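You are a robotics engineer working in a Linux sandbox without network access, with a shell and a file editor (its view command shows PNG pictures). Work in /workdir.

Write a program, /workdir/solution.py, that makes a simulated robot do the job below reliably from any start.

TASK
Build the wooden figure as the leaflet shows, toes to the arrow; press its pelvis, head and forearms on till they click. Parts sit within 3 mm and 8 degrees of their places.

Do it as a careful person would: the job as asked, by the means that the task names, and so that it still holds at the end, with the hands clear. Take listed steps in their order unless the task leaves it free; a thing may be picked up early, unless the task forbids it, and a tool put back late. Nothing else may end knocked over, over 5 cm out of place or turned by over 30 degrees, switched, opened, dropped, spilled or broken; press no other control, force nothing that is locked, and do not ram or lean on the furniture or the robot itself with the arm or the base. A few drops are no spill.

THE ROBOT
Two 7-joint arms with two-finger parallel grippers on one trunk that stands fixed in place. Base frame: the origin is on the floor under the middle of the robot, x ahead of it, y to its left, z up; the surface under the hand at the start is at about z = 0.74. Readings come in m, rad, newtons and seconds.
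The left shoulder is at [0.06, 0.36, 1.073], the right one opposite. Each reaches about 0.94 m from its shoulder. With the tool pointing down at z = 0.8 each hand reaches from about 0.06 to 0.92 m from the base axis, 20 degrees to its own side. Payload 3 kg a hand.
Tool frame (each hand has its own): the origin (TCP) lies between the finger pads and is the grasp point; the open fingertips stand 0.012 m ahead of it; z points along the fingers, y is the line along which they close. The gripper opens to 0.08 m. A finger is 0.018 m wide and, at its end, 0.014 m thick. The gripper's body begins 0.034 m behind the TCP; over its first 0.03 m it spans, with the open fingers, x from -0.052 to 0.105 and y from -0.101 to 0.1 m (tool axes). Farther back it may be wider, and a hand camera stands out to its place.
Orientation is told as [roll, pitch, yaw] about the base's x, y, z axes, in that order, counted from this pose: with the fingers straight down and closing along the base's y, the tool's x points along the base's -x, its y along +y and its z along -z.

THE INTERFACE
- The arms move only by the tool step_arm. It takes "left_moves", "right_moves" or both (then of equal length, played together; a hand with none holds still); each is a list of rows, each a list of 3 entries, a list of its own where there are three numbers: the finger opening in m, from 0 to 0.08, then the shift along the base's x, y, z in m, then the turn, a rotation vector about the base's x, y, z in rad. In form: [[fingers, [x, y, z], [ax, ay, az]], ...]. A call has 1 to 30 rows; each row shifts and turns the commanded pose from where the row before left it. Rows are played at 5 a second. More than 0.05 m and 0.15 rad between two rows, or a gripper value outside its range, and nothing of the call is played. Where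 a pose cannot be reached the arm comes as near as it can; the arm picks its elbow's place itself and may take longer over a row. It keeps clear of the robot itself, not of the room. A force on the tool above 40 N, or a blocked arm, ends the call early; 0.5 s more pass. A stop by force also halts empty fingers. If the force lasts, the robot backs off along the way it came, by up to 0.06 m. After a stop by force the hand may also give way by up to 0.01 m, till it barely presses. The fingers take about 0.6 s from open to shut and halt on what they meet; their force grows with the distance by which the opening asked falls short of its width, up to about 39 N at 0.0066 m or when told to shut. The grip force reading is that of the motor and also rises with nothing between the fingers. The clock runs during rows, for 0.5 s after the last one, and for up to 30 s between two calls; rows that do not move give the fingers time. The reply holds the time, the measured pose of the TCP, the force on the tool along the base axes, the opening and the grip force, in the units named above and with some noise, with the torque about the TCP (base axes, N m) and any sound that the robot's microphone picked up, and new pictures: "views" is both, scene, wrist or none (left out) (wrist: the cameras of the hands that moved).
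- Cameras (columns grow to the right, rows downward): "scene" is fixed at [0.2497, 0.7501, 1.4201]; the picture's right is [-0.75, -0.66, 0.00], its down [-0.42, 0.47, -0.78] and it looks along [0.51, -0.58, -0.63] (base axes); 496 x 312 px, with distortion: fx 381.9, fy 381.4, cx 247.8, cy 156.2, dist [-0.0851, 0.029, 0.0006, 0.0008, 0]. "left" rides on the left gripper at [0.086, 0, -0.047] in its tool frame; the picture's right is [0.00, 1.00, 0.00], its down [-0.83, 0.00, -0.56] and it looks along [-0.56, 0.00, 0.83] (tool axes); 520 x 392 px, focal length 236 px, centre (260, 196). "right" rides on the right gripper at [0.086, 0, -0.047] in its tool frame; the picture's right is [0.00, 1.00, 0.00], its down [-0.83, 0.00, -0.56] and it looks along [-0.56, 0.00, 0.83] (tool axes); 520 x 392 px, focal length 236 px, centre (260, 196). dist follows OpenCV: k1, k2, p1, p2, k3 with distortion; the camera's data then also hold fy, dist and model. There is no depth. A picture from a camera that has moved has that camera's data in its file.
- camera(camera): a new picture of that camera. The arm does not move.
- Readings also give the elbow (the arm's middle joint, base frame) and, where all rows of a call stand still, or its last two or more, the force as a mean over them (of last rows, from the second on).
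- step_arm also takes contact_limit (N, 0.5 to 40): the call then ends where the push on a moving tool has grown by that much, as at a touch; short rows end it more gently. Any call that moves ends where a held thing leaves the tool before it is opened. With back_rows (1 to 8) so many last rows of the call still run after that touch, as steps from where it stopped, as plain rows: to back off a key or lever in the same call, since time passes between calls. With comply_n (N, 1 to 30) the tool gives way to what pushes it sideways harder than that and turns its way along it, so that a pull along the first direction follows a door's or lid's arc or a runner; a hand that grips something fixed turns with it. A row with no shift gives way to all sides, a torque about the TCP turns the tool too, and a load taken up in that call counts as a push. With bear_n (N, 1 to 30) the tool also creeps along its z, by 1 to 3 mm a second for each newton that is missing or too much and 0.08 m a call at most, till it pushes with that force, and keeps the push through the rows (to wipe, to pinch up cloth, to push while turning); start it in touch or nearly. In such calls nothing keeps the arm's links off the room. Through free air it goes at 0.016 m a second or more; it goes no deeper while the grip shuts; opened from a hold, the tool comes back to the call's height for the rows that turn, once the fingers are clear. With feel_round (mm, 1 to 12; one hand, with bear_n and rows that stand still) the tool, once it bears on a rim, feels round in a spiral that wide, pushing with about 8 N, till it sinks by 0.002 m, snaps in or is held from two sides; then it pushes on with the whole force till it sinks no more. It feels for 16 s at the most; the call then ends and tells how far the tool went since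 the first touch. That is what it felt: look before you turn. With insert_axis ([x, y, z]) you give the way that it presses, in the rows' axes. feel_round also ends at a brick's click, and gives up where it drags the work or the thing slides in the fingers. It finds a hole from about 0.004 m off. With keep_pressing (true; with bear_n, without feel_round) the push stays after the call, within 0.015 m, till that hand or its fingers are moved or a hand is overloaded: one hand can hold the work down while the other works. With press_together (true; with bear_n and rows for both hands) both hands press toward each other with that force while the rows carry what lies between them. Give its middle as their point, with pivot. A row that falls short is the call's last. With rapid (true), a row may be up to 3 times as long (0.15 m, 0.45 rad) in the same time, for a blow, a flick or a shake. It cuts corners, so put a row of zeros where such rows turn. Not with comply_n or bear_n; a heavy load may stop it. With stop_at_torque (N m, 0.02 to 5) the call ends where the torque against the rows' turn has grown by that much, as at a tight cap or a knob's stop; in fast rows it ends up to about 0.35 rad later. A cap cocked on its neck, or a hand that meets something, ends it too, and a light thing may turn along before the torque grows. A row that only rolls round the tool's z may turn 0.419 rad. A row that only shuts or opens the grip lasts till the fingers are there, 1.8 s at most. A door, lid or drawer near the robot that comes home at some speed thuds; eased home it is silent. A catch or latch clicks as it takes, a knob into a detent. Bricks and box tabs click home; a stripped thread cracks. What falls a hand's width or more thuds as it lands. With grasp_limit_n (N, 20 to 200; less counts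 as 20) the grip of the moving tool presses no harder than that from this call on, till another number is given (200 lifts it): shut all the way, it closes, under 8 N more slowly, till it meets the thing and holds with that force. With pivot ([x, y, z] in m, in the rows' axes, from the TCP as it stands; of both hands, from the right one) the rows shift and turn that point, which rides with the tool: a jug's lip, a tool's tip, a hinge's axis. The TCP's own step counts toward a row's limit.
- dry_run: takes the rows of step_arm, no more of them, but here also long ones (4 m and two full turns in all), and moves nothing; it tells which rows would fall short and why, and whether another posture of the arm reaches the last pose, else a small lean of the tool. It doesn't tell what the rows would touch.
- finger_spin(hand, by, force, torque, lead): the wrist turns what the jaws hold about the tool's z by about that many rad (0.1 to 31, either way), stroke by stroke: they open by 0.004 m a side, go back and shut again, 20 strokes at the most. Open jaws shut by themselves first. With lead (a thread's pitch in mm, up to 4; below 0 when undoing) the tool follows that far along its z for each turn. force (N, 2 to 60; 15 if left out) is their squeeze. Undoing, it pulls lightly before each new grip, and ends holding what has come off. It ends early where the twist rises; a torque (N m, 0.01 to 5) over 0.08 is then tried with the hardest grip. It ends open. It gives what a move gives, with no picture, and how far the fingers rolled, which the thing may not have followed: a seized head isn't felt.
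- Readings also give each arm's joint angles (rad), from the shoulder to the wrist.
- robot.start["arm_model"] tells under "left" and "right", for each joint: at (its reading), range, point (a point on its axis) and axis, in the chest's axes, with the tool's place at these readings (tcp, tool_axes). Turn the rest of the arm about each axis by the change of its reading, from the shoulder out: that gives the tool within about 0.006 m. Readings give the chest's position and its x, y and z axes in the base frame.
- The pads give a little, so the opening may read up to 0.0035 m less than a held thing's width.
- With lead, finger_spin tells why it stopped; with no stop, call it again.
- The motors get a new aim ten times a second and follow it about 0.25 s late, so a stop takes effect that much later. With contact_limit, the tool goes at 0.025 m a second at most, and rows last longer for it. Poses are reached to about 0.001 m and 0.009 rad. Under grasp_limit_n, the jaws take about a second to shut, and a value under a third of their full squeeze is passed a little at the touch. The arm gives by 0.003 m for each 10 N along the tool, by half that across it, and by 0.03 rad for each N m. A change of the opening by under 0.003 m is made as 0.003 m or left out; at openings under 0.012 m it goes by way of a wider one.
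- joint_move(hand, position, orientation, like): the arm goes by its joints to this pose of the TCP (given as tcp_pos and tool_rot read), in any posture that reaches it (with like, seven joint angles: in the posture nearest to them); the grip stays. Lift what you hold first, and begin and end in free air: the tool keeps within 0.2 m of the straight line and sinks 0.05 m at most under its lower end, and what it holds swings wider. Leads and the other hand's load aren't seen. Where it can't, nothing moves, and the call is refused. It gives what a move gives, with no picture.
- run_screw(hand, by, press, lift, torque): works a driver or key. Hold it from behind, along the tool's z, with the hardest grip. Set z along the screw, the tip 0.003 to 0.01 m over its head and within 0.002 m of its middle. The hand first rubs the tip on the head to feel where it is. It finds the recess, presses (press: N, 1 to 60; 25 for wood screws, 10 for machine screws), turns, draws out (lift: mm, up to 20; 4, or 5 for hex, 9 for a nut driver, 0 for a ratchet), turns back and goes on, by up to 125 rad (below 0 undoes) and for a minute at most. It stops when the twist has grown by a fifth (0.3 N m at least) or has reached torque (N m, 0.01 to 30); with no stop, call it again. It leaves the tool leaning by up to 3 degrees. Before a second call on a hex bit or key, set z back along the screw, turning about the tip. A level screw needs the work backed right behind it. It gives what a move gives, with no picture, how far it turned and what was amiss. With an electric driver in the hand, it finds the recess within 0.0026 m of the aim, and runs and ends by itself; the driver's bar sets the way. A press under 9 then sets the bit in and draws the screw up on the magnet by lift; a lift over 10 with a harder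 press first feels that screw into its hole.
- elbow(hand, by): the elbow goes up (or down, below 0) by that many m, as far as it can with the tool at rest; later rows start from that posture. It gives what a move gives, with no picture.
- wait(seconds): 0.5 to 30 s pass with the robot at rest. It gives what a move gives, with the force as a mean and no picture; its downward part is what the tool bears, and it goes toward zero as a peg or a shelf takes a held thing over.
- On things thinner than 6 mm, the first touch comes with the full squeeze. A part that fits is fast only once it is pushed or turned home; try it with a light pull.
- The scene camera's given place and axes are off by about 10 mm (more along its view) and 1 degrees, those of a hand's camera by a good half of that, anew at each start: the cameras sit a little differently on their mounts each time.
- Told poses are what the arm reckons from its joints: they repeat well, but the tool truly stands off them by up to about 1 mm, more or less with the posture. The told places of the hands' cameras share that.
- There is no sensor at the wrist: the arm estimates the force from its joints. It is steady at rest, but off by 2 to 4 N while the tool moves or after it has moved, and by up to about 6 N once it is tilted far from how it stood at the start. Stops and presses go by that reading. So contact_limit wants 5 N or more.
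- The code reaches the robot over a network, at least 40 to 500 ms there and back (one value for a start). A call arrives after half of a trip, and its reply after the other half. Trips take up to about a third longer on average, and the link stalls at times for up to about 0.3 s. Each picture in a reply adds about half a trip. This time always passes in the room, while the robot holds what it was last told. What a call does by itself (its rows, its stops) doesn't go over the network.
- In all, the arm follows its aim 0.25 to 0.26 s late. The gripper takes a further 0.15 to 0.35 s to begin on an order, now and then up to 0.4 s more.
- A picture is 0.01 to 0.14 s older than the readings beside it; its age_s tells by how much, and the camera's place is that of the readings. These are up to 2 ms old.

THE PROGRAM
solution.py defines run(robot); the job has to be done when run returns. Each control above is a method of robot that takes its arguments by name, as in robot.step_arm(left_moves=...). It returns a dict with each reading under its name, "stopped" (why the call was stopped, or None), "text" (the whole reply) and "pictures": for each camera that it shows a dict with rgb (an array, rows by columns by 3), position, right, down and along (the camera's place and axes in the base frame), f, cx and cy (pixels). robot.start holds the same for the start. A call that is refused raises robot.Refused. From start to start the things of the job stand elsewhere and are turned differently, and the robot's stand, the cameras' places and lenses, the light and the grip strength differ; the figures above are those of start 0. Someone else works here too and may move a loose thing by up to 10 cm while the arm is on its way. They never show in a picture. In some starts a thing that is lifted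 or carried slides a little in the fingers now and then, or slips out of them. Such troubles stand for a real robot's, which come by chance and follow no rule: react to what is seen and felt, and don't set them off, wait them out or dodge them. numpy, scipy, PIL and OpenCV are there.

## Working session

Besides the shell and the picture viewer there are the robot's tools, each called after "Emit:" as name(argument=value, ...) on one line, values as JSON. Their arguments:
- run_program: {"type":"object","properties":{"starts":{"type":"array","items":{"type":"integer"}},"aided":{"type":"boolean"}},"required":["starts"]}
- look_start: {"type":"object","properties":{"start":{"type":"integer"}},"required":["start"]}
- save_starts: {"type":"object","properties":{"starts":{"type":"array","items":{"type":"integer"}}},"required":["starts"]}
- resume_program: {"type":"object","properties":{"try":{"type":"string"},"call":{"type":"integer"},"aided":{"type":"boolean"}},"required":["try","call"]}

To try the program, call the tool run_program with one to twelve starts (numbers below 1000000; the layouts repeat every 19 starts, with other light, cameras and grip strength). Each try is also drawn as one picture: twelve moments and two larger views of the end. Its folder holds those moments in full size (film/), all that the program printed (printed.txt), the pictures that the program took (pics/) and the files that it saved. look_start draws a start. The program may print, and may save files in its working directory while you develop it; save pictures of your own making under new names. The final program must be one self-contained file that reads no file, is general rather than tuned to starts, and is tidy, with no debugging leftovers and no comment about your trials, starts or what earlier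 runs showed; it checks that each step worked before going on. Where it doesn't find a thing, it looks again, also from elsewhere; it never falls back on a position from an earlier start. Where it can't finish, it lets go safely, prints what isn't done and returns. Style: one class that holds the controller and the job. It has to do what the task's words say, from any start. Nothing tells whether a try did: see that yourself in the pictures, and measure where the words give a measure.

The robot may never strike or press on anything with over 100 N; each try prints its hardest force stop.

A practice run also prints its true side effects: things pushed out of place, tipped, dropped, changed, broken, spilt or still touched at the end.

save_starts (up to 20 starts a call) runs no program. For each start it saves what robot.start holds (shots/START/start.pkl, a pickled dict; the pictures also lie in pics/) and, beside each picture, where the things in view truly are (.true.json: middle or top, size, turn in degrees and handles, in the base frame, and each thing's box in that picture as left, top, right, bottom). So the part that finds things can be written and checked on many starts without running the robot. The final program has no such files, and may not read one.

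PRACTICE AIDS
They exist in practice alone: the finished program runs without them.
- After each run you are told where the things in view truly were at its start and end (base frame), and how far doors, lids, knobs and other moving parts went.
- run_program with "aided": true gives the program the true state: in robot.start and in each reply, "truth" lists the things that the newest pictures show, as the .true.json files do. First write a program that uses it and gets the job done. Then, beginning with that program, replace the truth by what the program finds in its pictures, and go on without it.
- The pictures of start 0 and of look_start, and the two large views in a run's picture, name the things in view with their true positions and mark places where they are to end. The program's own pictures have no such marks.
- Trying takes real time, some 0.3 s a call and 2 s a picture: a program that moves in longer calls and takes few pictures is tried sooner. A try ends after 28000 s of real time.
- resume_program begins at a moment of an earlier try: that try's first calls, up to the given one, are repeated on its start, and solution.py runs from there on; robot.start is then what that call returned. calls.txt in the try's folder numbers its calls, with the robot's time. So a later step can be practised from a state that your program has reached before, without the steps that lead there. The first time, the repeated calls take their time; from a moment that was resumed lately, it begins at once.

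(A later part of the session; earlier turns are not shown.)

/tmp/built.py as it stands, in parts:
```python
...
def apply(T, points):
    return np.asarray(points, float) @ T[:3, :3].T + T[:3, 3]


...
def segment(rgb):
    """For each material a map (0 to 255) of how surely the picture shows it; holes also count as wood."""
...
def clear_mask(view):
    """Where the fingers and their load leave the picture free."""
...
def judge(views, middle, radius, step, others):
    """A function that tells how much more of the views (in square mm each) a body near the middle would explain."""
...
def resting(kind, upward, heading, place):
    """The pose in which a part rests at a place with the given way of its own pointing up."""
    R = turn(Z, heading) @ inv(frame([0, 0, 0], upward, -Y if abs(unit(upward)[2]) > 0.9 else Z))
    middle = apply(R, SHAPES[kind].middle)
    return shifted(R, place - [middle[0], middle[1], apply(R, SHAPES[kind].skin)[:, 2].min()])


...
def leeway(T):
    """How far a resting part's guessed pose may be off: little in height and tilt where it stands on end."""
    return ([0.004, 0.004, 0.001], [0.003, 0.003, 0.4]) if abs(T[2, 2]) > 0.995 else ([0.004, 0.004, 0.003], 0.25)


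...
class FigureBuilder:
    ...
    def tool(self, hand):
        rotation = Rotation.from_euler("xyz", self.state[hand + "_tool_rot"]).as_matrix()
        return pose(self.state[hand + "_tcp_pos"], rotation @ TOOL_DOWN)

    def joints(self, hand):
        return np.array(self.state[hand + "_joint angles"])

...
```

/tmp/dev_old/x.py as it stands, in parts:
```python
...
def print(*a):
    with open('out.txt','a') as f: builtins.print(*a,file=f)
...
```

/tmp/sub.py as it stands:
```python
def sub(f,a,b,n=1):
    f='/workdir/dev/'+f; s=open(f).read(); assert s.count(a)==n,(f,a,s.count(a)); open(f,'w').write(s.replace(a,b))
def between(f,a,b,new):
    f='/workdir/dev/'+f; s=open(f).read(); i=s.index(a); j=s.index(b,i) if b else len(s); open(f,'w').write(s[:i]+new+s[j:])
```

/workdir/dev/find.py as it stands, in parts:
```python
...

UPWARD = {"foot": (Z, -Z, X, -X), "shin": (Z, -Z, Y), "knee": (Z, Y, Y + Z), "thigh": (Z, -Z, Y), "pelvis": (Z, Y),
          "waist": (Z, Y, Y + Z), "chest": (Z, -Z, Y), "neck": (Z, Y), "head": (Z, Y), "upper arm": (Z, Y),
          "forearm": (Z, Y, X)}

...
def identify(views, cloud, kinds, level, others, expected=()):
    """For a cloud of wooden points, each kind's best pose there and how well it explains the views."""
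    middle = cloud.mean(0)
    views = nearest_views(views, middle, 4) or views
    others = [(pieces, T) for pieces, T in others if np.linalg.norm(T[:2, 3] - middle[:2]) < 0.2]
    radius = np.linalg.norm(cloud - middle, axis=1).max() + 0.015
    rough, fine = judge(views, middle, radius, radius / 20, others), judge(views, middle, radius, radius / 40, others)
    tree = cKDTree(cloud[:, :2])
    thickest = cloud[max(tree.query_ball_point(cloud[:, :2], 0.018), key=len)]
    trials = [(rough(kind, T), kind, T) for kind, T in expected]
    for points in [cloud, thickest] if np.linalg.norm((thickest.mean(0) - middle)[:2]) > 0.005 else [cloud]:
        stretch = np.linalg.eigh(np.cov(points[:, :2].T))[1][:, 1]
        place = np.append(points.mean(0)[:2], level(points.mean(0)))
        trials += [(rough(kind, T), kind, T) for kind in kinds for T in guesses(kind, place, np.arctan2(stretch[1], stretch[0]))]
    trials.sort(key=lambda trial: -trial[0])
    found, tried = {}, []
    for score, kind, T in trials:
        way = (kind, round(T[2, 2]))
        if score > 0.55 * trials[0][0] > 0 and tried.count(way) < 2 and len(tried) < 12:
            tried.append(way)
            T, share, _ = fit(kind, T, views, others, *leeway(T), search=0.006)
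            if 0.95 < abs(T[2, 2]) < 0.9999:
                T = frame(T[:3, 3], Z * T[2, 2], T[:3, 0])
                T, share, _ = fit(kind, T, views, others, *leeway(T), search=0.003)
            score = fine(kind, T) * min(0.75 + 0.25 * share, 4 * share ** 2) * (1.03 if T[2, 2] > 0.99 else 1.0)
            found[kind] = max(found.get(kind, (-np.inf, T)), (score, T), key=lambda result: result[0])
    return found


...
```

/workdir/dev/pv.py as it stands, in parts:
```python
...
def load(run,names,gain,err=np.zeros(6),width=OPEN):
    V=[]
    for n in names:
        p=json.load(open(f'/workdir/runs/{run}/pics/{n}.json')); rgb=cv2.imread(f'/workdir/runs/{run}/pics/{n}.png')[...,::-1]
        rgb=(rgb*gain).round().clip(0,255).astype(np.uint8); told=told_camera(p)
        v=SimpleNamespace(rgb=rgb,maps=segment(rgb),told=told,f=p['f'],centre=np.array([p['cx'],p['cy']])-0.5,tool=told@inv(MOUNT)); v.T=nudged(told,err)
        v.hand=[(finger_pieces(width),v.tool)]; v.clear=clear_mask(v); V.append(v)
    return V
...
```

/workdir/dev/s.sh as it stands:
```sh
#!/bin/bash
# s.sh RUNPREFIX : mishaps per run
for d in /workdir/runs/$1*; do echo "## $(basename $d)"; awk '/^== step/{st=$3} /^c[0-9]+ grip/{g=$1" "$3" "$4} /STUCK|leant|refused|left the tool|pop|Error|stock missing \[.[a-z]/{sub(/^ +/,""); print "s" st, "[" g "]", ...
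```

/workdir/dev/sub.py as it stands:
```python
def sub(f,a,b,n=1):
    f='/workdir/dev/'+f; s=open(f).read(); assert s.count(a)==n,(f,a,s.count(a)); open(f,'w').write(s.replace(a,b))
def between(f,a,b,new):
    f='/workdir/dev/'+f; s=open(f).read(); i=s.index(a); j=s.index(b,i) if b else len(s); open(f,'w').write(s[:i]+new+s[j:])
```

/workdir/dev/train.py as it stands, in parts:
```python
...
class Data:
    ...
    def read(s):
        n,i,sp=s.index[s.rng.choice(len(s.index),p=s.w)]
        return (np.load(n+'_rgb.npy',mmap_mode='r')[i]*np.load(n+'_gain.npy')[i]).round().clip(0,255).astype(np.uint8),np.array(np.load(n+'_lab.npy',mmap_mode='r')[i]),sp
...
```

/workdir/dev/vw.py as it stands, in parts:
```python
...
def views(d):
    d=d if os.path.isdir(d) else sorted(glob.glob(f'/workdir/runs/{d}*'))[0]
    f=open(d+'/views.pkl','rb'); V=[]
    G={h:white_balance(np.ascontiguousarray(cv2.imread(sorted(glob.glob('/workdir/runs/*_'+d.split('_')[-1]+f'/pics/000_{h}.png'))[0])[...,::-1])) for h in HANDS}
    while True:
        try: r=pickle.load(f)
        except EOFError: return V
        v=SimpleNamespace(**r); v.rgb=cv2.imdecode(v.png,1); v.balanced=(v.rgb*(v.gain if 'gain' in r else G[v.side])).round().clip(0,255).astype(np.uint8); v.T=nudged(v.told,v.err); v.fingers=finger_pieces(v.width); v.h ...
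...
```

```bash
cd /workdir/dev; ./s.sh 042; echo; grep -n "foot" ../runs/042_start92/out.txt | cut -c1-170 | head -50
```

```text
## 042_start92
1 s2 [c48 foot left] c58 joint_move lim=None stopped : the held thing left the tool; the commanded pose is now the ['heard: thud'] l F[ 0.5 -2.5 0.8] p[ 673.6 55.3 1002. ]
1 s2 [c48 foot left] the arm was stopped on its way @ follow
1 s4 [c134 foot left] c143 step_arm lim=None row 6 : the held thing left the tool; the commanded pose is now the me [] l F[-0.8 -1.1 0.3] p[718.4 38.3 798.7]
1 s4 [c134 foot left] the hand was stopped on its way @ look
1 s4 [c179 foot left] the foot doesn't go on its pin @ thread
1 s4 [c260 foot left] the foot doesn't sit in the fingers as it should @ check_grip
1 s18 [c499 neck right] the neck lies otherwise than it seemed @ grip
1 s23 [c587 forearm right] the forearm lies otherwise than it seemed @ grip
## 042_start93
1 s18 [c324 neck right] the neck is not where it was @ lose
1 s19 [c379 head right] the head lies otherwise than it seemed @ grip
1 s19 [c383 head right] the head doesn't sit in the fingers as it should @ check_grip
## 042_start94
## 042_start95
1 s1 [c34 pelvis right] something is in the way under the pelvis @ put_down
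1 s1 [c104 base left] c112 joint_move lim=None stopped : the held thing left the tool; the commanded pose is now the [] l F[0.2 0.2 1.5] p[812.4 -11.3 986.8]
1 s1 [c104 base left] the arm was stopped on its way @ follow
1 s2 [c163 foot left] the foot is not where it was @ lose
## 042_start96
## 042_start97
1 s19 [c369 head right] the pelvis is not on the figure @ lose

9:== step 2 put the left foot on c48 t116.0 real154
10:c48 grip foot left at[710.6 363.5 739.9] tilt0 w18+16 cost0.9
11:   v23 see foot d[ 0.2 -0.4 -0.1] sh0.99/198 err[ 0.3 -1.1  0.2] tilt0/0 yaw143/143
12:   v24 grip foot d[-0.1  0.5  0.2] a[ 0.  -0.3  0. ] sh1.00/91 err[ 0.6 -1.5 -0.5] tilt0/0 yaw143/143
16:c93 grip foot left at[787.8  94.2 740.3] tilt0 w18+16 cost1.6
17:   v42 see foot d[-0.2  0.1 -0.4] sh1.00/173 err[-0.1 -0.7  0.4] tilt0/0 yaw100/100
24:   v48 sits foot True d[ 0.1 -1.  -0.8] sh0.75/48 w0.83 err[-2.4 -7.9 -0.9] tilt0/0 yaw-89/-126
25:== step 3 turn the left foot to the arrow c115 t259.8 real231
27:   v50 foot angle 36.5 sh0.68/127 err[ 0.7 -0.9 -0.9] tilt0/0 yaw-127/-126
30:   v52 foot angle -1.0 sh0.68/133 err[ 0.2 -0.5 -0.8] tilt0/0 yaw-89/-88
31:== step 4 put the right foot on c134 t299.9 real245
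32:c134 grip foot left at[717.6  32.6 740.2] tilt38 w18+8 cost2.3
33:   v54 see foot d[ 0.2  0.6 -0.7] sh0.85/210 err[0.2 1.6 2. ] tilt0/162 yaw175/-6
38:c179 grip foot left at[722.1  36.5 740.6] tilt27 w18+16 cost2.7
39:   v73 see foot d[-0.1 -0.8 -1. ] sh0.73/188 err[0.2 0.1 2.1] tilt0/162 yaw179/-2
40:   v74 grip foot d[-0.1  0.3 -1.4] a[-0.   1.3  0. ] sh0.88/60 err[-0.4  0.5  2.7] tilt1/163 yaw179/-1
41:   v75 grip foot d[-0.   0.3 -0. ] a[ 0.1  0.2 -0.1] sh0.18/66 err[-0.2 -0.6  2.6] tilt0/164 yaw-25/155
42:   v76 grip foot d[ 1.6  0.1 -1.7] a[-0.1  5.  -0.2] sh0.16/64 err[-0.2  0.1  4. ] tilt5/164 yaw-25/156
47:   v80 grip foot d[ 0.3 -0.  -0.8] a[-0.   0.2  0. ] sh0.97/64 err[ 1.  -0.3  4.6] tilt5/164 yaw-25/155
56:   v90 grip foot d[-0.1 -0.1  0.6] a[ 0.  -0.1  0.1] sh0.97/60 err[0.4 0.5 3.9] tilt1/170 yaw-27/154
72:!! STUCK the foot doesn't go on its pin @ thread
74:   put foot at[579.  289.9 741. ] z1.00 sh0.87/93
75:c260 grip foot left at[579.  289.9 741. ] tilt0 w18+16 cost0.9
76:   v113 see foot d[ 0.9 -1.  -0.6] sh0.80/168 err[ 0.7 -1.8  2.8] tilt0/162 yaw46/-134
77:   v114 grip foot d[-0.3  0.  -1.5] a[-0.   3.1  0. ] sh0.13/82 err[ 0.9 -1.4  3. ] tilt3/163 yaw46/-134
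78:   v115 grip foot d[0. 0. 0.] a[0. 0. 0.] sh0.13/84 err[-1.4 -1.   3.6] tilt0/166 yaw-42/138
79:   v116 grip foot d[0. 0. 0.] a[0. 0. 0.] sh0.14/85 err[-1.  -1.   3.4] tilt0/166 yaw-42/138
81:!! STUCK the foot doesn't sit in the fingers as it should @ check_grip
82:   v117 grip foot d[1.2 0.  5.3] a[ 0.2 20.  -0.1] sh0.13/83 err[-0.4 -0.7 -3.3] tilt20/166 yaw-45/135
83:   v118 grip foot d[ 0.1 -0.   0.2] a[ 0.  -0.2 -0. ] sh0.12/102 err[-2.1 -2.1 -2.8] tilt0/174 yaw-45/135
84:   put foot at[584.2 285.  740.9] z1.00 sh0.83/70
85:c279 grip foot left at[584.2 285.  740.9] tilt0 w18+16 cost1.1
86:   v121 see foot d[ 2.   3.1 -0.3] sh0.83/195 err[-0.4  0.1  3.1] tilt0/162 yaw-45/135
87:   v122 grip foot d[ 0.3 -0.1 -1.3] a[ 0.  -2.2 -0.1] sh0.82/92 err[-0.1 -0.3  3.8] tilt3/162 yaw-45/135
88:   v123 grip foot d[ 0.  -0.1  0.3] a[ 0.  -1.2 -0.1] sh0.16/93 err[0.1 0.2 3.4] tilt1/165 yaw-42/138
89:   v124 grip foot d[-0.  -0.1 -0. ] a[ 0.  -0.4 -0.1] sh0.62/103 err[-0.1 -0.6  2.9] tilt2/165 yaw-41/139
91:   v125 grip foot d[-0.  -0.  -0.3] a[ 0.  0. -0.] sh0.65/101 err[-0.2  0.5  3.2] tilt0/166 yaw-42/138
98:   v127 sits foot True d[ 0.7  0.7 -0. ] sh0.72/46 w0.91 err[-0.6 -0.4 -0.3] tilt0/177 yaw-42/140
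99:== step 5 turn the right foot to the arrow c296 t628.8 real434
101:   v129 foot angle 57.4 sh0.77/119 err[ 0.6 -1.5 -0.3] tilt0/177 yaw-34/140
104:   v131 foot angle 0.9 sh0.87/131 err[ 0.9 -0.9 -0.8] tilt0/177 yaw-91/90
164:== step 12 turn the left foot to the arrow c423 t930.9 real614
166:   v181 foot angle -1.1 sh0.95/81 err[ 0.5 -0.6 -1.5] tilt0/0 yaw-91/-90
167:== step 13 turn the right foot to the arrow c429 t943.2 real619
169:   v183 foot angle 1.6 sh0.74/93 err[ 1.  -1.  -0.9] tilt0/180 yaw-91/90
284:== step 28 turn the left foot to the arrow c635 t1420.0 real948
286:   v265 foot angle -0.1 sh0.95/96 err[0.1 0.1 0.3] tilt0/0 yaw-92/-90
287:== step 29 turn the right foot to the arrow c641 t1432.3 real953
289:   v267 foot angle 2.5 sh0.81/86 err[ 0.9 -0.4 -0.1] tilt0/180 yaw-90/89
```

```bash
cd /workdir/dev; sed -n 1,125p shapes.py | sed -n '60,110p'; grep -h "sits forearm\|carrier forearm" ../runs/042*/out.txt | grep -o "yaw.*" | paste -sd' '
```

```text
def skin_of(piece, step):
    """Points spread over a piece's surface."""
    grid = block(*[np.linspace(a, b, int((b - a) / step) + 2) for a, b in zip(piece.corners.min(0), piece.corners.max(0))])
    depth = grid @ piece.faces[:, :3].T + piece.faces[:, 3]
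    return (grid - depth.max(1, keepdims=True) * piece.faces[depth.argmax(1), :3])[abs(depth.max(1)) < step / 2]


def shape(*pieces):
    pieces = [convex(*piece) for piece in pieces]
    skin = [skin_of(piece, 0.008 if piece.material == DISC else 0.004) for piece in pieces if piece.material not in (HOLE, PRINT)]
    wood = [piece for piece in pieces if piece.material in (WOOD, DISC)]
    middle = np.average([piece.inside for piece in wood], 0, [piece.volume for piece in wood])
    return SimpleNamespace(pieces=pieces, skin=np.vstack(skin), middle=middle, volume=sum(piece.volume for piece in wood))


def tube(profile, hole):
    return shape((WOOD, lathe(profile)), mouth(0, hole), mouth(profile[-1][0], hole))


FOOTPRINT = np.vstack([lathe([(22, 7), (22.3, 7)]) + [x, y, 0] for x in (-5, 5) for y in (7, -32)])
SHAPES = {
    "base": shape((DISC, lathe([(0, 68), (20, 68), (22, 66)], corners=40)),
                  (PRINT, FOOTPRINT + [14, 0, 0]), (PRINT, FOOTPRINT - [14, 0, 0]),
                  (PRINT, np.vstack([block([-7.5, 7.5], [-43], [22, 22.3]), block([0], [-56], [22, 22.3])])),
                  (STEEL, pin(22, 184, 2) + [14, 0, 0]), (STEEL, pin(22, 184, 2) - [14, 0, 0])),
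    "foot": shape((WOOD, block([-9, 9], [-7.3, 10], [0, 14.8])),
                  (WOOD, np.vstack([block([-9, 9], [-7.3], [0, 14.8]), block([-9.8, 9.8], [-26.3], [0, 8.7]),
                                    block([-6, 6], [-34.8], [0, 6])])), mouth(0, 3.3), mouth(15, 3.3)),
    "shin": tube([(0, 6.3), (3, 7.3), (40, 10.3), (50, 9.8), (55, 9.1), (58, 7.5)], 3.3),
    "knee": shape((WOOD, ball([0, 0, 7], 8.8, -0.79, 0.79)), mouth(0, 3.3), mouth(14, 3.3)),
    "thigh": tube([(0, 7.4), (3, 8.6), (27, 11.25), (40, 12.2), (48, 12.1), (54, 10.8), (58, 7.2)], 3.3),
    "pelvis": shape((WOOD, lathe([(0, 23.5), (4, 26.5), (10, 27.1), (17, 26.5), (26, 24.1), (32, 20.1)], 0.564, 3.0, 32)),
                    (STEEL, block([-3, 3], [-3, 3], [32, 127])), mouth(0, 3.3, 14), mouth(0, 3.3, -14)),
    "waist": tube([(0, 9.1), (2.6, 11.3), (5.5, 12.55), (8.3, 13.05), (11.1, 12.55), (14, 11.3), (16.6, 9.1)], 4.9),
    "chest": shape((WOOD, lathe([(0, 17.9), (10, 21.7), (20, 23.8), (32, 25.8), (42, 25.8), (47, 24.9), (50.6, 23)], 0.62, 2.6, 28)),
                   *[(WOOD, ball(shoulder(side)[:3, 3], 9.5)) for side in (1, -1)],
                   *[(STEEL, apply(shoulder(side), pin(9, 27.5, 2.3))) for side in (1, -1)],
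                   *[(HOLE, block([-3.8, 3.8], [-3.8, 3.8], [z - 0.1, z + 0.1])) for z in (0, 50.6)]),
    "neck": tube([(0, 7.3), (1.5, 8.5), (10.5, 8.5), (12, 7.3)], 4.9),
    "head": shape((WOOD, lathe([(0, 8), (5, 11), (12, 13.1), (19.5, 14.45), (26, 14.55), (32, 13.4), (37.5, 10.1), (40.5, 5.3),
                                (41.7, 1.5)])), mouth(0, 4.9)),
    "upper arm": shape((WOOD, lathe([(0, 7), (3, 8.4), (10, 9.1), (25, 8.6), (42, 7.1)])), (WOOD, ball([0, 0, 45.8], 7.2, -0.8, 0.7)),
                       (STEEL, pin(50.8, 61.5, 2.4)), mouth(0, 3.3)),
    "forearm": shape((WOOD, lathe([(0, 6.4), (3, 7.4), (10, 7.8), (38, 5.4)])), (WOOD, ball([0, 0, 40.3], 5.1)),
                     (WOOD, ball([0, 0, 0], 1) * [8.6, 4.3, 15.2] + [0, 0, 55.6]), mouth(0, 3)),
}
ROD_ROOM = [convex(WOOD, lathe([(22, 8), (120, 8)]))]
STOCK = ["base", "pelvis", "waist", "chest", "neck", "head"] + 2 * ["foot", "shin", "knee", "thigh", "upper arm", "forearm"]


def pierce(piece, T, origin, rays):
yaw-88/-90 yaw-89/-91
```

```bash
cd /workdir/dev; export OPENBLAS_NUM_THREADS=1; cat vm.py; NOMAP=1 python3 vm.py 042_start92:53:90 042_start92:54:90 042_start92:74:90 042_start92:75:90 042_start92:80:90 042_start92:120:90 042_start92:121:90 042_start92:123:90 042_start92:124:90 042_start92:127:90 042_start92:130:90 042_start92:131:90
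```

```text
"""usage: vm.py 'RUN:idx[:radius]' ... : crops + net maps from several runs"""
from vw import *
ims=[]; C={}
for a in sys.argv[1:]:
    r,i,*k=a.split(':'); V=C.setdefault(r,None) or views(r); C[r]=V; v=V[int(i)]; r=int(k[0]) if k else 130
    c=project(v,apply(v.tool,[0,0,0.012]))[0] if r<196 else np.array([260,196])
    if len(k)>1: c=np.array([int(k[1]),int(k[2])])
    x0,y0=np.clip(c-r,0,np.maximum([520-2*r,392-2*r],0)).astype(int); sc=400/(2*r)
    im=np.ascontiguousarray(overlay(v,allbodies(v),sc,(x0,y0,x0+2*r,y0+2*r))); cv2.putText(im,a[-12:],(3,15),0,0.5,(0,0,255),1); ims.append(im)
    if not os.environ.get('NOMAP'): ims.append(cv2.resize(mapimg(segment(v.balanced))[y0:y0+2*r,x0:x0+2*r],None,fx=sc,fy=sc))
sheet(ims,4,'/workdir/v/a.png')
```

View /workdir/v/a.png

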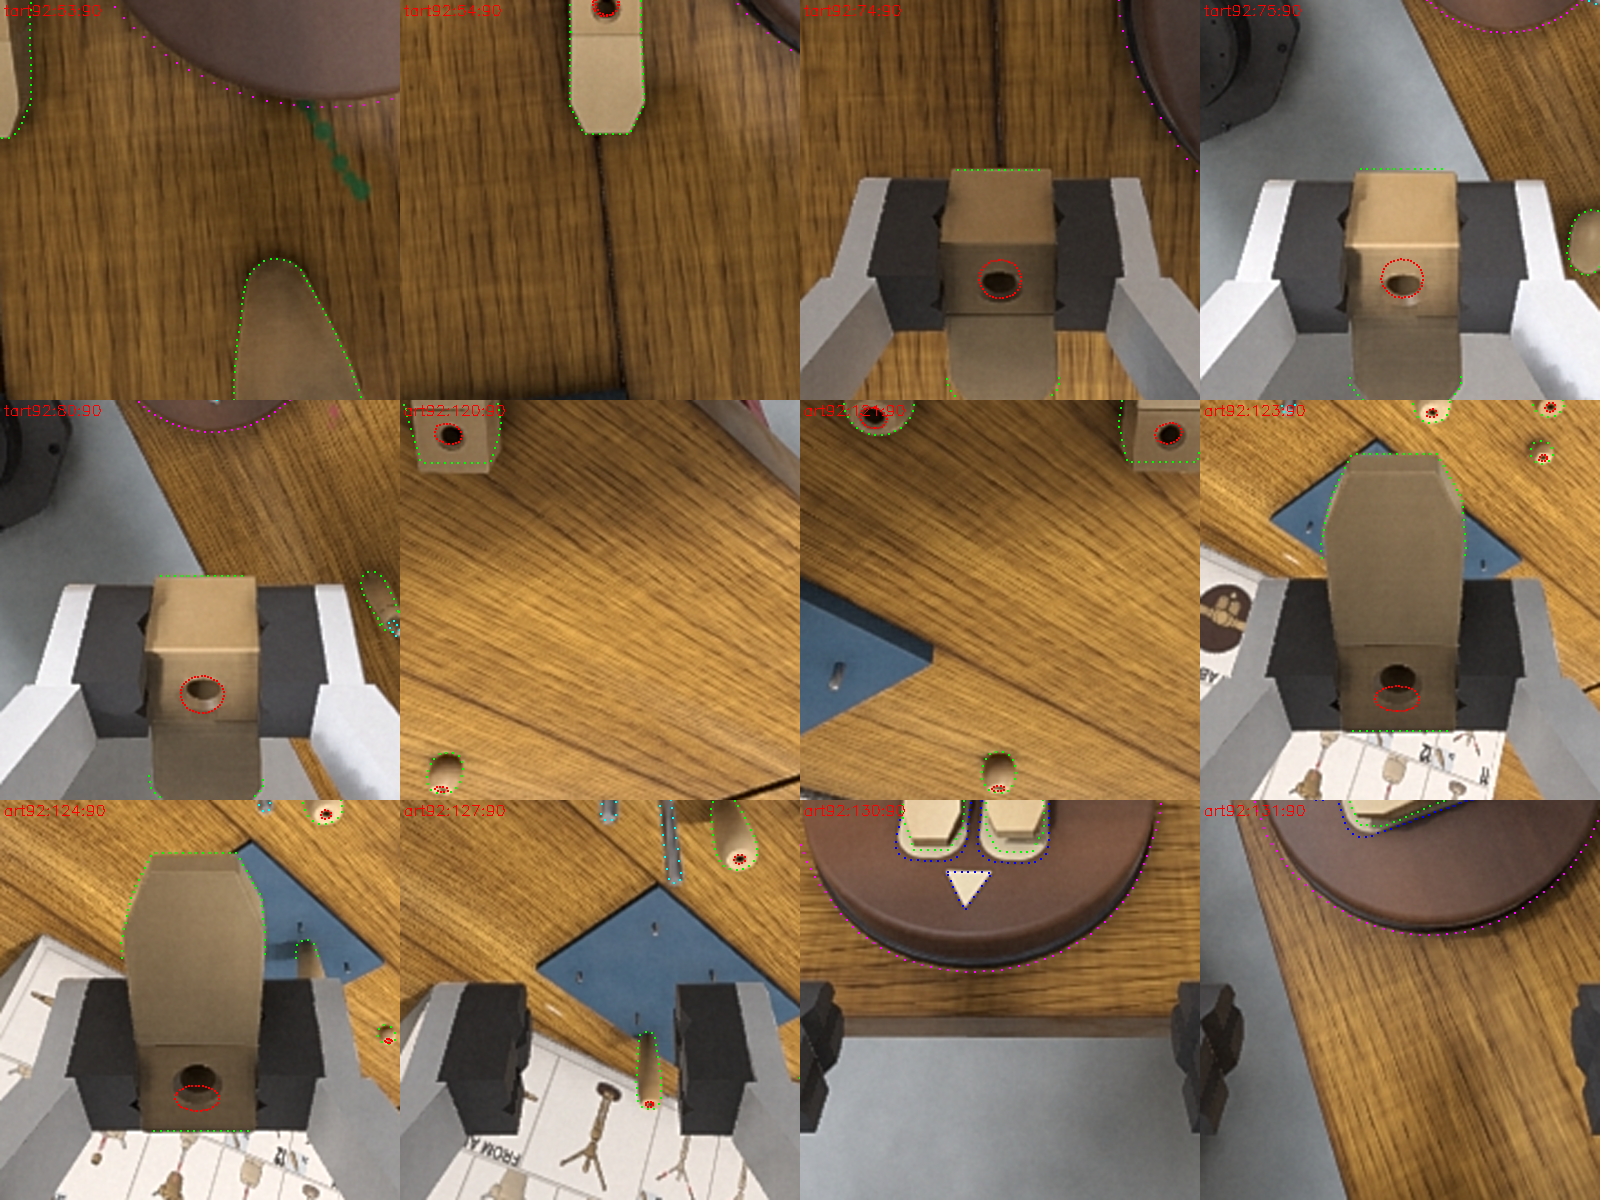

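```bash
cd /workdir/dev; export OPENBLAS_NUM_THREADS=1; cat vw.py | head -20; cat > /tmp/a.py <<'E'
import sys,re,glob; sys.path.insert(0,'/workdir/dev')
from vw import *
INS=np.array([0,0.306,-0.952])
def test(run,idx):
    V=views(run)
    for i in idx:
        vs=[V[i-1],V[i]]
        for v in vs: v.maps=segment(v.balanced); v.clear=clear_mask(v)
        v=vs[1]; feet=[T for k,T in v.bodies if k=='foot']; T0=min(feet,key=lambda T:np.linalg.norm(T[:3,3]-v.tool[:3,3]))
        others=[(SHAPES[k].pieces,T) for k,T in v.bodies if T is not T0]; mid=apply(T0,SHAPES['foot'].middle); lev=0.748 if T0[2,3]>0.745 else 0.74
        fine=judge(vs,mid,0.043,0.043/40,others); out=[]
        for up in (Z,INS):
            best=[]
            for k in range(4):
                toes=-T0[:3,1]; T=resting('foot',up,np.arctan2(toes[1],toes[0])+k*np.pi/2,np.append(mid[:2],lev))
                if T[:3,1]@T0[:3,1]<0.5: continue
                T,sh,n=fit('foot',T,vs,others,*leeway(T),search=0.006); T,sh2,n=fit('foot',T,vs,others,*leeway(T),search=0.002)
                out.append(f'tilt{np.degrees(np.arccos(T[2,2].clip(-1,1))):4.0f} sh{sh:.2f} {sh2:.2f} gain{fine("foot",T):5.0f}')
        print(run[-7:],i,' | '.join(out),flush=True)
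for run in sorted(glob.glob('/workdir/runs/042*')):
    test(run.split('/')[-1],[int(m) for m in re.findall(r'v(\d+) see foot',open(run+'/out.txt').read())])
E
python3 /tmp/a.py
```

```text
"""usage: vw.py RUN 'indices' [size] : crops of logged views with overlays and net maps"""
from data import *
from show import sheet
from net import segment
def views(d):
    d=d if os.path.isdir(d) else sorted(glob.glob(f'/workdir/runs/{d}*'))[0]
    f=open(d+'/views.pkl','rb'); V=[]
    G={h:white_balance(np.ascontiguousarray(cv2.imread(sorted(glob.glob('/workdir/runs/*_'+d.split('_')[-1]+f'/pics/000_{h}.png'))[0])[...,::-1])) for h in HANDS}
    while True:
        try: r=pickle.load(f)
        except EOFError: return V
        v=SimpleNamespace(**r); v.rgb=cv2.imdecode(v.png,1); v.balanced=(v.rgb*(v.gain if 'gain' in r else G[v.side])).round().clip(0,255).astype(np.uint8); v.T=nudged(v.told,v.err); v.fingers=finger_pieces(v.width); v.hand=[(v.fingers,v.tool)]; V.append(v)
def ready(V):
    """as the program had them"""
    for v in V:
        v.rgb=v.balanced; v.maps=segment(v.rgb)
        if v.held: v.hand=v.hand[:1]+[(SHAPES[v.held[0]].pieces,v.tool@v.held[1])]
        v.clear=clear_mask(v)
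    return V
def allbodies(v): return v.bodies+([(v.held[0],v.tool@v.held[1])] if v.held else [])
start92 23 tilt   0 sh0.99 0.99 gain  940 | tilt 168 sh0.85 0.86 gain  902
start92 42 tilt   0 sh1.00 1.00 gain  759 | tilt 167 sh0.93 0.93 gain  731
start92 54 tilt   0 sh0.84 0.84 gain  876 | tilt 163 sh0.99 0.99 gain  937
start92 73 tilt   0 sh0.73 0.73 gain  869 | tilt 163 sh1.00 1.00 gain  920
start92 113 tilt   0 sh0.79 0.80 gain  681 | tilt 163 sh0.96 0.96 gain  728
start92 121 tilt   0 sh0.81 0.83 gain  847 | tilt 163 sh0.98 0.99 gain  886
start93 23 tilt   0 sh0.99 0.99 gain  939 | tilt 166 sh0.87 0.87 gain  918
start93 37 tilt   0 sh1.00 1.00 gain  914 | tilt 170 sh0.99 0.99 gain  906
start94 35 tilt   0 sh0.97 0.97 gain  927 | tilt 166 sh0.87 0.87 gain  909
start94 47 tilt   0 sh0.99 0.99 gain  954 | tilt 168 sh0.85 0.86 gain  916
start95 40 tilt   0 sh0.99 0.99 gain  876 | tilt 167 sh0.81 0.81 gain  840
start95 89 tilt   0 sh0.96 0.96 gain  865 | tilt 166 sh0.82 0.82 gain  831
start95 101 tilt   0 sh0.99 0.99 gain  902 | tilt 169 sh0.98 0.98 gain  888
start96 35 tilt   0 sh0.99 0.99 gain  907 | tilt 166 sh0.90 0.90 gain  874
start96 47 tilt   0 sh0.98 0.98 gain  878 | tilt 168 sh0.88 0.88 gain  851
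start97 23 tilt   0 sh0.97 0.97 gain  906 | tilt 167 sh0.89 0.89 gain  875
start97 35 tilt   0 sh0.96 0.96 gain  962 | tilt 168 sh0.89 0.89 gain  937
```

```bash
cd /workdir/dev; python3 - <<'E'
from sub import *
sub('find.py','''UPWARD = {"foot": (Z, -Z, X, -X), "shin": (Z, -Z, Y), "knee": (Z, Y, Y + Z), "thigh": (Z, -Z, Y), "pelvis": (Z, Y),
          "waist": (Z, Y, Y + Z), "chest": (Z, -Z, Y), "neck": (Z, Y), "head": (Z, Y), "upper arm": (Z, Y),
          "forearm": (Z, Y, X)}''','''# The ways of their own that may point up when parts rest on the table; an overturned foot tips onto its instep.
UPWARD = {"foot": (Z, 0.32 * Y - Z, X, -X), "shin": (Z, -Z, Y), "knee": (Z, Y, Y + Z), "thigh": (Z, -Z, Y), "pelvis": (Z, Y),
          "waist": (Z, Y, Y + Z), "chest": (Z, -Z, Y), "neck": (Z, Y), "head": (Z, Y), "upper arm": (Z, Y), "forearm": (Z, Y, X)}''')
sub('find.py','if 0.95 < abs(T[2, 2]) < 0.9999:','if 0.95 < (T[2, 2] if kind == "foot" else abs(T[2, 2])) < 0.9999:')
E
cat rnd.py; sed -n '/== step 19/,/== step 20/p' ../runs/042_start97/out.txt | cut -c1-200 | head -40; sed -n '/== step 1 /,/== step 2 /p' ../runs/042_start95/out.txt | cut -c1-200 | head -50
```

```text
"""rnd.py SEED0 SEED1 [-v]: offline: the next part lies at a random place; can it be mounted?"""
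from offline import *
job.fit=lambda k,T,*a,**kw:(T,1,100); job.print=lambda t:0
SITES={}
def case(seed,verbose=False):
    r=np.random.default_rng(seed); n=seed%19; o=Off(pickle.load(open(f'/workdir/scenes/{n}.pkl','rb')),verbose)
    places=o.base_places(0.15); o.site=places[(2*abs(places[:,0]-0.6)+3*abs(places[:,1])).argmin()]; o.base.T=o.base_home=facing(o.site)
    seats=list(o.seats.values())[1:]; k=r.integers(len(seats))
    for s in seats[:k]: o.assume(s,next(p for p in o.parts if p.kind==s.kind and not p.mounted)); s.part.sure=True
    for p in o.loose():
        if o.crowds(p,o.site) or p.kind==seats[k].kind: p.T=None
    seat=seats[k]; part=next(p for p in o.parts if p.kind==seat.kind and not p.mounted); tree=cKDTree(o.obstacles())
    o.parts=[p for p in o.parts if p.T is not None or p is part]
    while True:
        near=r.random()<0.5; c=o.site+np.append(r.uniform(-.16,.16,2),0) if near else np.array([r.uniform(o.front,.95),r.uniform(o.end,.55),TABLE]); c[2]=o.level(c)
        ups=[Z,X,-X,(0.85,0,-0.53)] if part.kind=='foot' else [u for u,_ in RESTS.get(part.kind,[(Z,0),(Y,0),(Y,0),(-Y,0)])][:4]; T=resting(part.kind,np.array(ups[r.integers(len(ups))],float),r.uniform(0,6.28),c); skin=apply(T,SHAPES[part.kind].skin)
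        lv=o.level(skin)
        if tree.query(skin[skin[:,2]>c[2]+0.005])[0].min()>0.003 and np.ptp(lv)==0 and skin[:,0].min()>o.front and o.wall_distance(skin).min()>0.02 and min(np.linalg.norm(c-a['points'][1]) for a in o.arms.values())<0.93 and not ((o.fixtures[:,2]>0.76)&(np.linalg.norm(o.fixtures[:,:2]-c[:2],axis=1)<0.012)).any(): break
    part.T=T; return o,seat,part,c
if __name__=='__main__':
  for seed in (range(int(sys.argv[1]),int(sys.argv[2])) if sys.argv[1].isdigit() else eval(sys.argv[1])):
    o,seat,part,c=case(seed,'-v' in sys.argv); T=part.T; t=time.time(); Stuck.__init__=lambda self,*a:(Exception.__init__(self,*a),o.say('!!',*a))[0]
    res=Job.persist(o,o.mount,seat,tries=int(os.environ.get('TRIES',1)))
    print(seed,'FAIL' if res else 'ok',seat.kind,'at',c[:2],'rel',(c-o.site)[:2],f'lev{1000*(c[2]-TABLE):.0f} up{T[2,2]:.1f} fix{1000*cKDTree(o.fixtures).query(c)[0]:.0f} wall{1000*o.wall_distance(c):.0f} {time.time()-t:.0f}s','; '.join(o.out)[:100],flush=True)
== step 19 put the head on c369 t790.7 real537
c369 grip head right at[529.9 -81.5 755.2] tilt15 w29+16 cost1.0
   v151 see head d[-0.1  0.4 -0.6] sh0.98/120 err[-0.4  0.2  0.5] tilt89/88 yaw32/30
   v152 grip head d[-0.3  0.2 -0.6] a[0.  0.3 0. ] sh0.82/51 err[-0.1  0.1  0.7] tilt89/88 yaw32/30
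   v153 grip head d[ 1.2 -0.2  0. ] a[-0.  -0.4 -0. ] sh1.00/49 err[ 0.7 -0.3  1.3] tilt1/1 yaw-153/160
   v154 weak pelvis sh0.41/34
   v154 weak pelvis sh0.39/28
!! STUCK the pelvis is not on the figure @ lose
   v154 carrier pelvis d[ 1.3 -0.2  0.8] a[-0.  -0.   2.7] sh0.39/28 err[-0.1 -0.3  0.7] tilt0/0 yaw90/90
   v155 grip head d[ 1.1  0.  -0.8] a[-6.1 11.   3.4] sh0.53/55 err[-1.6 -1.3  1.1] tilt79/89 yaw-47/-46
   put head at[462.7 -14.4 753.5] z0.10 sh1.00/54
v174 stock missing [] lying ['head']
c427 grip head right at[464.4 -12.8 754.9] tilt0 w29+16 cost0.5
   v175 see head d[-0.6 -0.2  0.1] sh1.00/131 err[-0.7  0.   0.7] tilt89/88 yaw-45/-47
   v177 grip head d[0.6 0.3 0.1] a[0. 0. 0.] sh1.00/33 err[-0.7  0.3  0.5] tilt0/1 yaw56/15
   v178 carrier pelvis d[-1.6  0.3  1. ] a[-0.1  0.1 -0.4] sh1.00/24 err[-1.7 -0.2 -0.1] tilt0/0 yaw86/90
   v179 carrier pelvis d[-0.3  0.1 -0. ] a[ 0.   0.1 -0.4] sh1.00/24 err[-1.8 -0.1 -0.1] tilt0/0 yaw86/90
   v179 c441 over seat [ 0.2  0.5 17.1] pin14 F[ 0.6 -4.2  1.5]
   v180 c443 over seat [ 0.  -0.9  8.7] pin14 F[ 1.4 -2.9  4.3]
   v180 c443 over seat [ 0.  -0.9  8.7] pin14 F[ 1.4 -2.9  4.3]
   c445 step_arm lim=12 None ['heard: snap'] r F[ 2.9 -1.3 11.3] p[ 634.7    0.3 1042.4]
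   c446 step_arm lim=9.701625172352959 row 9 :  changed by as much as was asked; the commanded pose now lies  [] r F[ 1.  -1.9  3.4] p[ 634.8    0.3 1042.3]
   v181 sits head True d[0.1 0.1 1.9] sh0.98/50 w0.98 err[-1.9 -0.1 -0.3] tilt0/0 yaw86/14
== step 20 press the clicking parts home c448 t940.3 real625
== step 1 stand the base in reach c34 t61.5 real83
c34 grip pelvis right at[512.1  -0.8 755.5] tilt0 w52+16 cost2.5
   v17 see pelvis d[-0.5 -0.7  1.3] sh0.90/378 err[ 0.6 -0.7 -0.1] tilt96/96 yaw45/45
   v19 grip pelvis d[0.1 0.2 1.2] a[-0.  -0.1  0.6] sh0.93/181 err[-0.9 -1.  -1.8] tilt97/95 yaw-0/0
   c45 step_arm lim=8 row 3 :  changed by as much as was asked; the commanded pose now lies  [] r F[ 0.8  2.8 -0.9] p[ 759.1 -439.9  789.6]
!! STUCK something is in the way under the pelvis @ put_down
   c47 step_arm lim=20 None [] r F[-3.7 19.2  1.1] p[ 758.8 -440.1  790.9]
   v20 grip pelvis d[ 0.  -0.1 -0.4] a[-0.3  1.6 -0.3] sh0.95/177 err[ 0.5 -1.6  0.2] tilt98/98 yaw0/0
   put pelvis at[ 579.4 -314.1  757. ] z-0.13 sh1.00/180
v39 stock missing [] lying ['pelvis', 'head']
c89 grip foot left at[623.3  85.8 740.1] tilt15 w18+16 cost2.1
   v40 see foot d[-0.1 -0.3 -0.6] sh0.99/190 err[ 0.4  0.3 -0.1] tilt0/0 yaw-109/-109
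   v41 grip foot d[-0.3  0.2 -0.1] a[0.  0.3 0. ] sh0.23/100 err[ 0.9  0.9 -0.5] tilt0/0 yaw-108/-109
   put foot at[540.1 142.8 739.2] z1.00 sh0.98/95
c104 grip base left at[880.7  34.6 740.6] tilt27 w32+16 cost0.6
   v46 carrier base d[ 0.2 -0.5 -1.4] a[-0.1 -0.1 -0.6] sh0.95/884 err[-0.2  0.2 -0.8] tilt0/0 yaw-131/-132
   v47 grip base d[-0.  -0.2  1.9] a[ 0.  -0.6  0. ] sh0.95/403 err[ 0.2  0.3 -2.1] tilt1/0 yaw-131/-132
   c112 joint_move lim=None stopped : the held thing left the tool; the commanded pose is now the  [] l F[0.2 0.2 1.5] p[812.4 -11.3 986.8]
!! STUCK the arm was stopped on its way @ follow
v64 stock missing [] lying ['pelvis', 'head']
c147 grip base right at[825.3   4.7 740.1] tilt27 w32+16 cost0.7
   v65 carrier base d[ 0.4 -1.4 -1.4] a[-0.1  0.   0. ] sh0.96/862 err[ 0.6 -0.6 -1.3] tilt0/0 yaw-118/-117
   v66 grip base d[0.3 0.3 0.8] a[-0.1 -0.4 -0. ] sh0.97/398 err[ 0.6 -0.4 -2.2] tilt1/0 yaw-118/-117
   v67 grip base d[ 0.  -0.5 -0.1] a[-0.  -0.1 -0.1] sh0.97/398 err[ 1.  -0.2 -1.5] tilt0/1 yaw-90/-90
   put base at[604.5   0.4 738.9] z1.00 sh0.99/431
== step 2 put the left foot on c163 t388.7 real353
```

```bash
cd /workdir/dev; python3 - <<'E'
import pickle
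def J(run):
    f=open(f'/workdir/runs/{run}/joints.pkl','rb'); L=[]
    while True:
        try: L.append(pickle.load(f))
        except EOFError: return L
L=J('042_start97')
for r in L:
    t=r['text']
    if 'stopped' in t and 'changed by as much' not in t or 'hardest' in t: print(r['n'],[l[:200] for l in t.split('\n') if 'stopped' in l or 'hardest' in l])
for r in L[443:447]: print(r['n'],r['time'],{k:v for k,v in r['args'].items() if 'moves' not in k},[l[:250] for l in r['text'].split('\n') if not l.startswith(('left','chest','right_j','right_e'))])
E
python3 col.py 042_start95 44 | tail -12; cat col.py | head -20
```

```text
493 ['stops so far: 1, the hardest at 40 N', 'stopped in row 1 (right hand): the force on the tool passed its limit at 40 N (the readings are from after the stop); the commanded pose is now the measured one']
494 ['stops so far: 1, the hardest at 40 N']
495 ['stops so far: 1, the hardest at 40 N']
496 ['stops so far: 1, the hardest at 40 N']
497 ['stops so far: 1, the hardest at 40 N']
498 ['stops so far: 1, the hardest at 40 N']
499 ['stops so far: 1, the hardest at 40 N']
500 ['stops so far: 1, the hardest at 40 N']
501 ['stops so far: 1, the hardest at 40 N']
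502 ['stops so far: 1, the hardest at 40 N']
503 ['stops so far: 1, the hardest at 40 N']
504 ['stops so far: 1, the hardest at 40 N']
505 ['stops so far: 1, the hardest at 40 N']
506 ['stops so far: 1, the hardest at 40 N']
507 ['stops so far: 1, the hardest at 40 N']
508 ['stops so far: 1, the hardest at 40 N']
509 ['stops so far: 1, the hardest at 40 N']
510 ['stops so far: 1, the hardest at 40 N']
511 ['stops so far: 1, the hardest at 40 N']
512 ['stops so far: 1, the hardest at 40 N']
513 ['stops so far: 1, the hardest at 40 N']
514 ['stops so far: 1, the hardest at 40 N']
515 ['stops so far: 1, the hardest at 40 N']
516 ['stops so far: 1, the hardest at 40 N']
517 ['stops so far: 1, the hardest at 40 N']
518 ['stops so far: 1, the hardest at 40 N']
519 ['stops so far: 1, the hardest at 40 N']
520 ['stops so far: 1, the hardest at 40 N']
521 ['stops so far: 1, the hardest at 40 N']
522 ['stops so far: 1, the hardest at 40 N']
523 ['stops so far: 1, the hardest at 40 N']
524 ['stops so far: 1, the hardest at 40 N']
525 ['stops so far: 1, the hardest at 40 N']
526 ['stops so far: 1, the hardest at 40 N']
527 ['stops so far: 1, the hardest at 40 N']
528 ['stops so far: 1, the hardest at 40 N']
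529 ['stops so far: 1, the hardest at 40 N']
530 ['stops so far: 1, the hardest at 40 N']
531 ['stops so far: 1, the hardest at 40 N']
532 ['stops so far: 1, the hardest at 40 N']
533 ['stops so far: 1, the hardest at 40 N']
534 ['stops so far: 1, the hardest at 40 N']
535 ['stops so far: 1, the hardest at 40 N']
536 ['stops so far: 1, the hardest at 40 N']
537 ['stops so far: 1, the hardest at 40 N']
538 ['stops so far: 1, the hardest at 40 N']
539 ['stops so far: 1, the hardest at 40 N']
540 ['stops so far: 1, the hardest at 40 N']
541 ['stops so far: 1, the hardest at 40 N']
542 ['stops so far: 1, the hardest at 40 N']
543 ['stops so far: 1, the hardest at 40 N']
544 ['stops so far: 1, the hardest at 40 N']
545 ['stops so far: 1, the hardest at 40 N']
546 ['stops so far: 1, the hardest at 40 N']
547 ['stops so far: 1, the hardest at 40 N']
548 ['stops so far: 1, the hardest at 40 N']
549 ['stops so far: 1, the hardest at 40 N']
550 ['stops so far: 1, the hardest at 40 N']
444 930.9 {'contact_limit': 9, 'comply_n': 2} ['time: 930.9', 'right_tcp_pos: [0.6348, 0.0005, 1.0473]', 'right_tool_rot: [-0.251, 1.536, 2.297]', 'right_contact_force: [2.4, -2.0, 8.8]', 'right_torque: [-0.17, -0.02, 0.38]', 'right_grip_width: 0.0262', 'right_grasp_force: 36.9', "right joints allow a turn about the tool's z of: [2.793, -2.793]"]
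445 934.2 {'contact_limit': 12, 'comply_n': 2} ['time: 934.2', 'right_tcp_pos: [0.6347, 0.0003, 1.0424]', 'right_tool_rot: [-0.272, 1.538, 2.276]', 'right_contact_force: [2.9, -1.3, 11.3]', 'right_torque: [-0.24, 0.01, 0.26]', 'right_grip_width: 0.0262', 'right_grasp_force: 37.2', "right joints allow a turn about the tool's z of: [2.793, -2.793]", 'heard: snap']
446 936.6 {'contact_limit': np.float64(9.701625172352959)} ['time: 936.6', 'right_tcp_pos: [0.6348, 0.0003, 1.0423]', 'right_tool_rot: [-0.386, 1.539, 2.162]', 'right_contact_force: [1.0, -1.9, 3.4]', 'right_torque: [-0.31, 0.0, 0.23]', 'right_grip_width: 0.0262', 'right_grasp_force: 37.1', "right joints allow a turn about the tool's z of: [2.793, -2.793]", "stopped in row 9 (right hand): the force on the tool changed by as much as was asked; the commanded pose now lies on the row's line, as far along as the tool got"]
447 938.3 {} ['time: 938.3', 'right_tcp_pos: [0.6344, 0.0003, 1.0419]', 'right_tool_rot: [-0.115, 1.538, 2.433]', 'right_contact_force: [0.4, -1.8, 2.7]', 'right_mean force: [0.99, -1.82, 2.91]', 'right_torque: [-0.21, 0.23, 0.22]', 'right_grip_width: 0.0374', 'right_grasp_force: 0.1', "right joints allow a turn about the tool's z of: [2.793, -2.793]"]
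"""col.py RUN CALL: model clearance along a logged joint move"""
from vw import *
from job import *
np.set_printoptions(precision=2,suppress=True,linewidth=200)
run,c=sys.argv[1],int(sys.argv[2])
J={}
with open(f'/workdir/runs/{run}/joints.pkl','rb') as f:
    while True:
        try: r=pickle.load(f); J[r['n']]=r
        except EOFError: break
st=pickle.load(open(sorted(glob.glob(f'/workdir/runs/{run}/state*.pkl'))[-1],'rb'))
V=views(run); v=[v for v in V if v.call<c][-1]
h=J[c]['args']['hand']; arm=st['arms'][h]
q=np.linspace(J[c-1]['q'][h],J[c]['q'][h],21); print(q[0],q[-1],np.array(J[c]['args']['like']),'dt',J[c]['time']-J[c-1]['time'])
pts=[(k,apply(T,SHAPES[k].skin)) for k,T in v.bodies]; names=np.concatenate([[k]*len(p) for k,p in pts]); P=np.vstack([p for k,p in pts]); tree=cKDTree(P)
cen,rad,tools=arm_balls(arm,q); boxes=gripper_boxes(v.width)
for i in range(21):
    d,j=tree.query(cen[i]); d=d-rad; b=d[:-5].argmin(); L=apply(inv(tools[i]),P); g=box_distance(boxes,L)
    print(i,tools[i,:3,3],f'ball{b} {d[b]*1000:.0f} {names[j[b]]}',f'grip {g.min()*1000:.0f} {names[g.argmin()]} local{L[g.argmin()]*1000}')Traceback (most recent call last):
  File "/workdir/dev/col.py", line 13, in <module>
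    h=J[c]['args']['hand']; arm=st['arms'][h]
      ~~~~~~~~~~~~^^^^^^^^
KeyError: 'hand'
```

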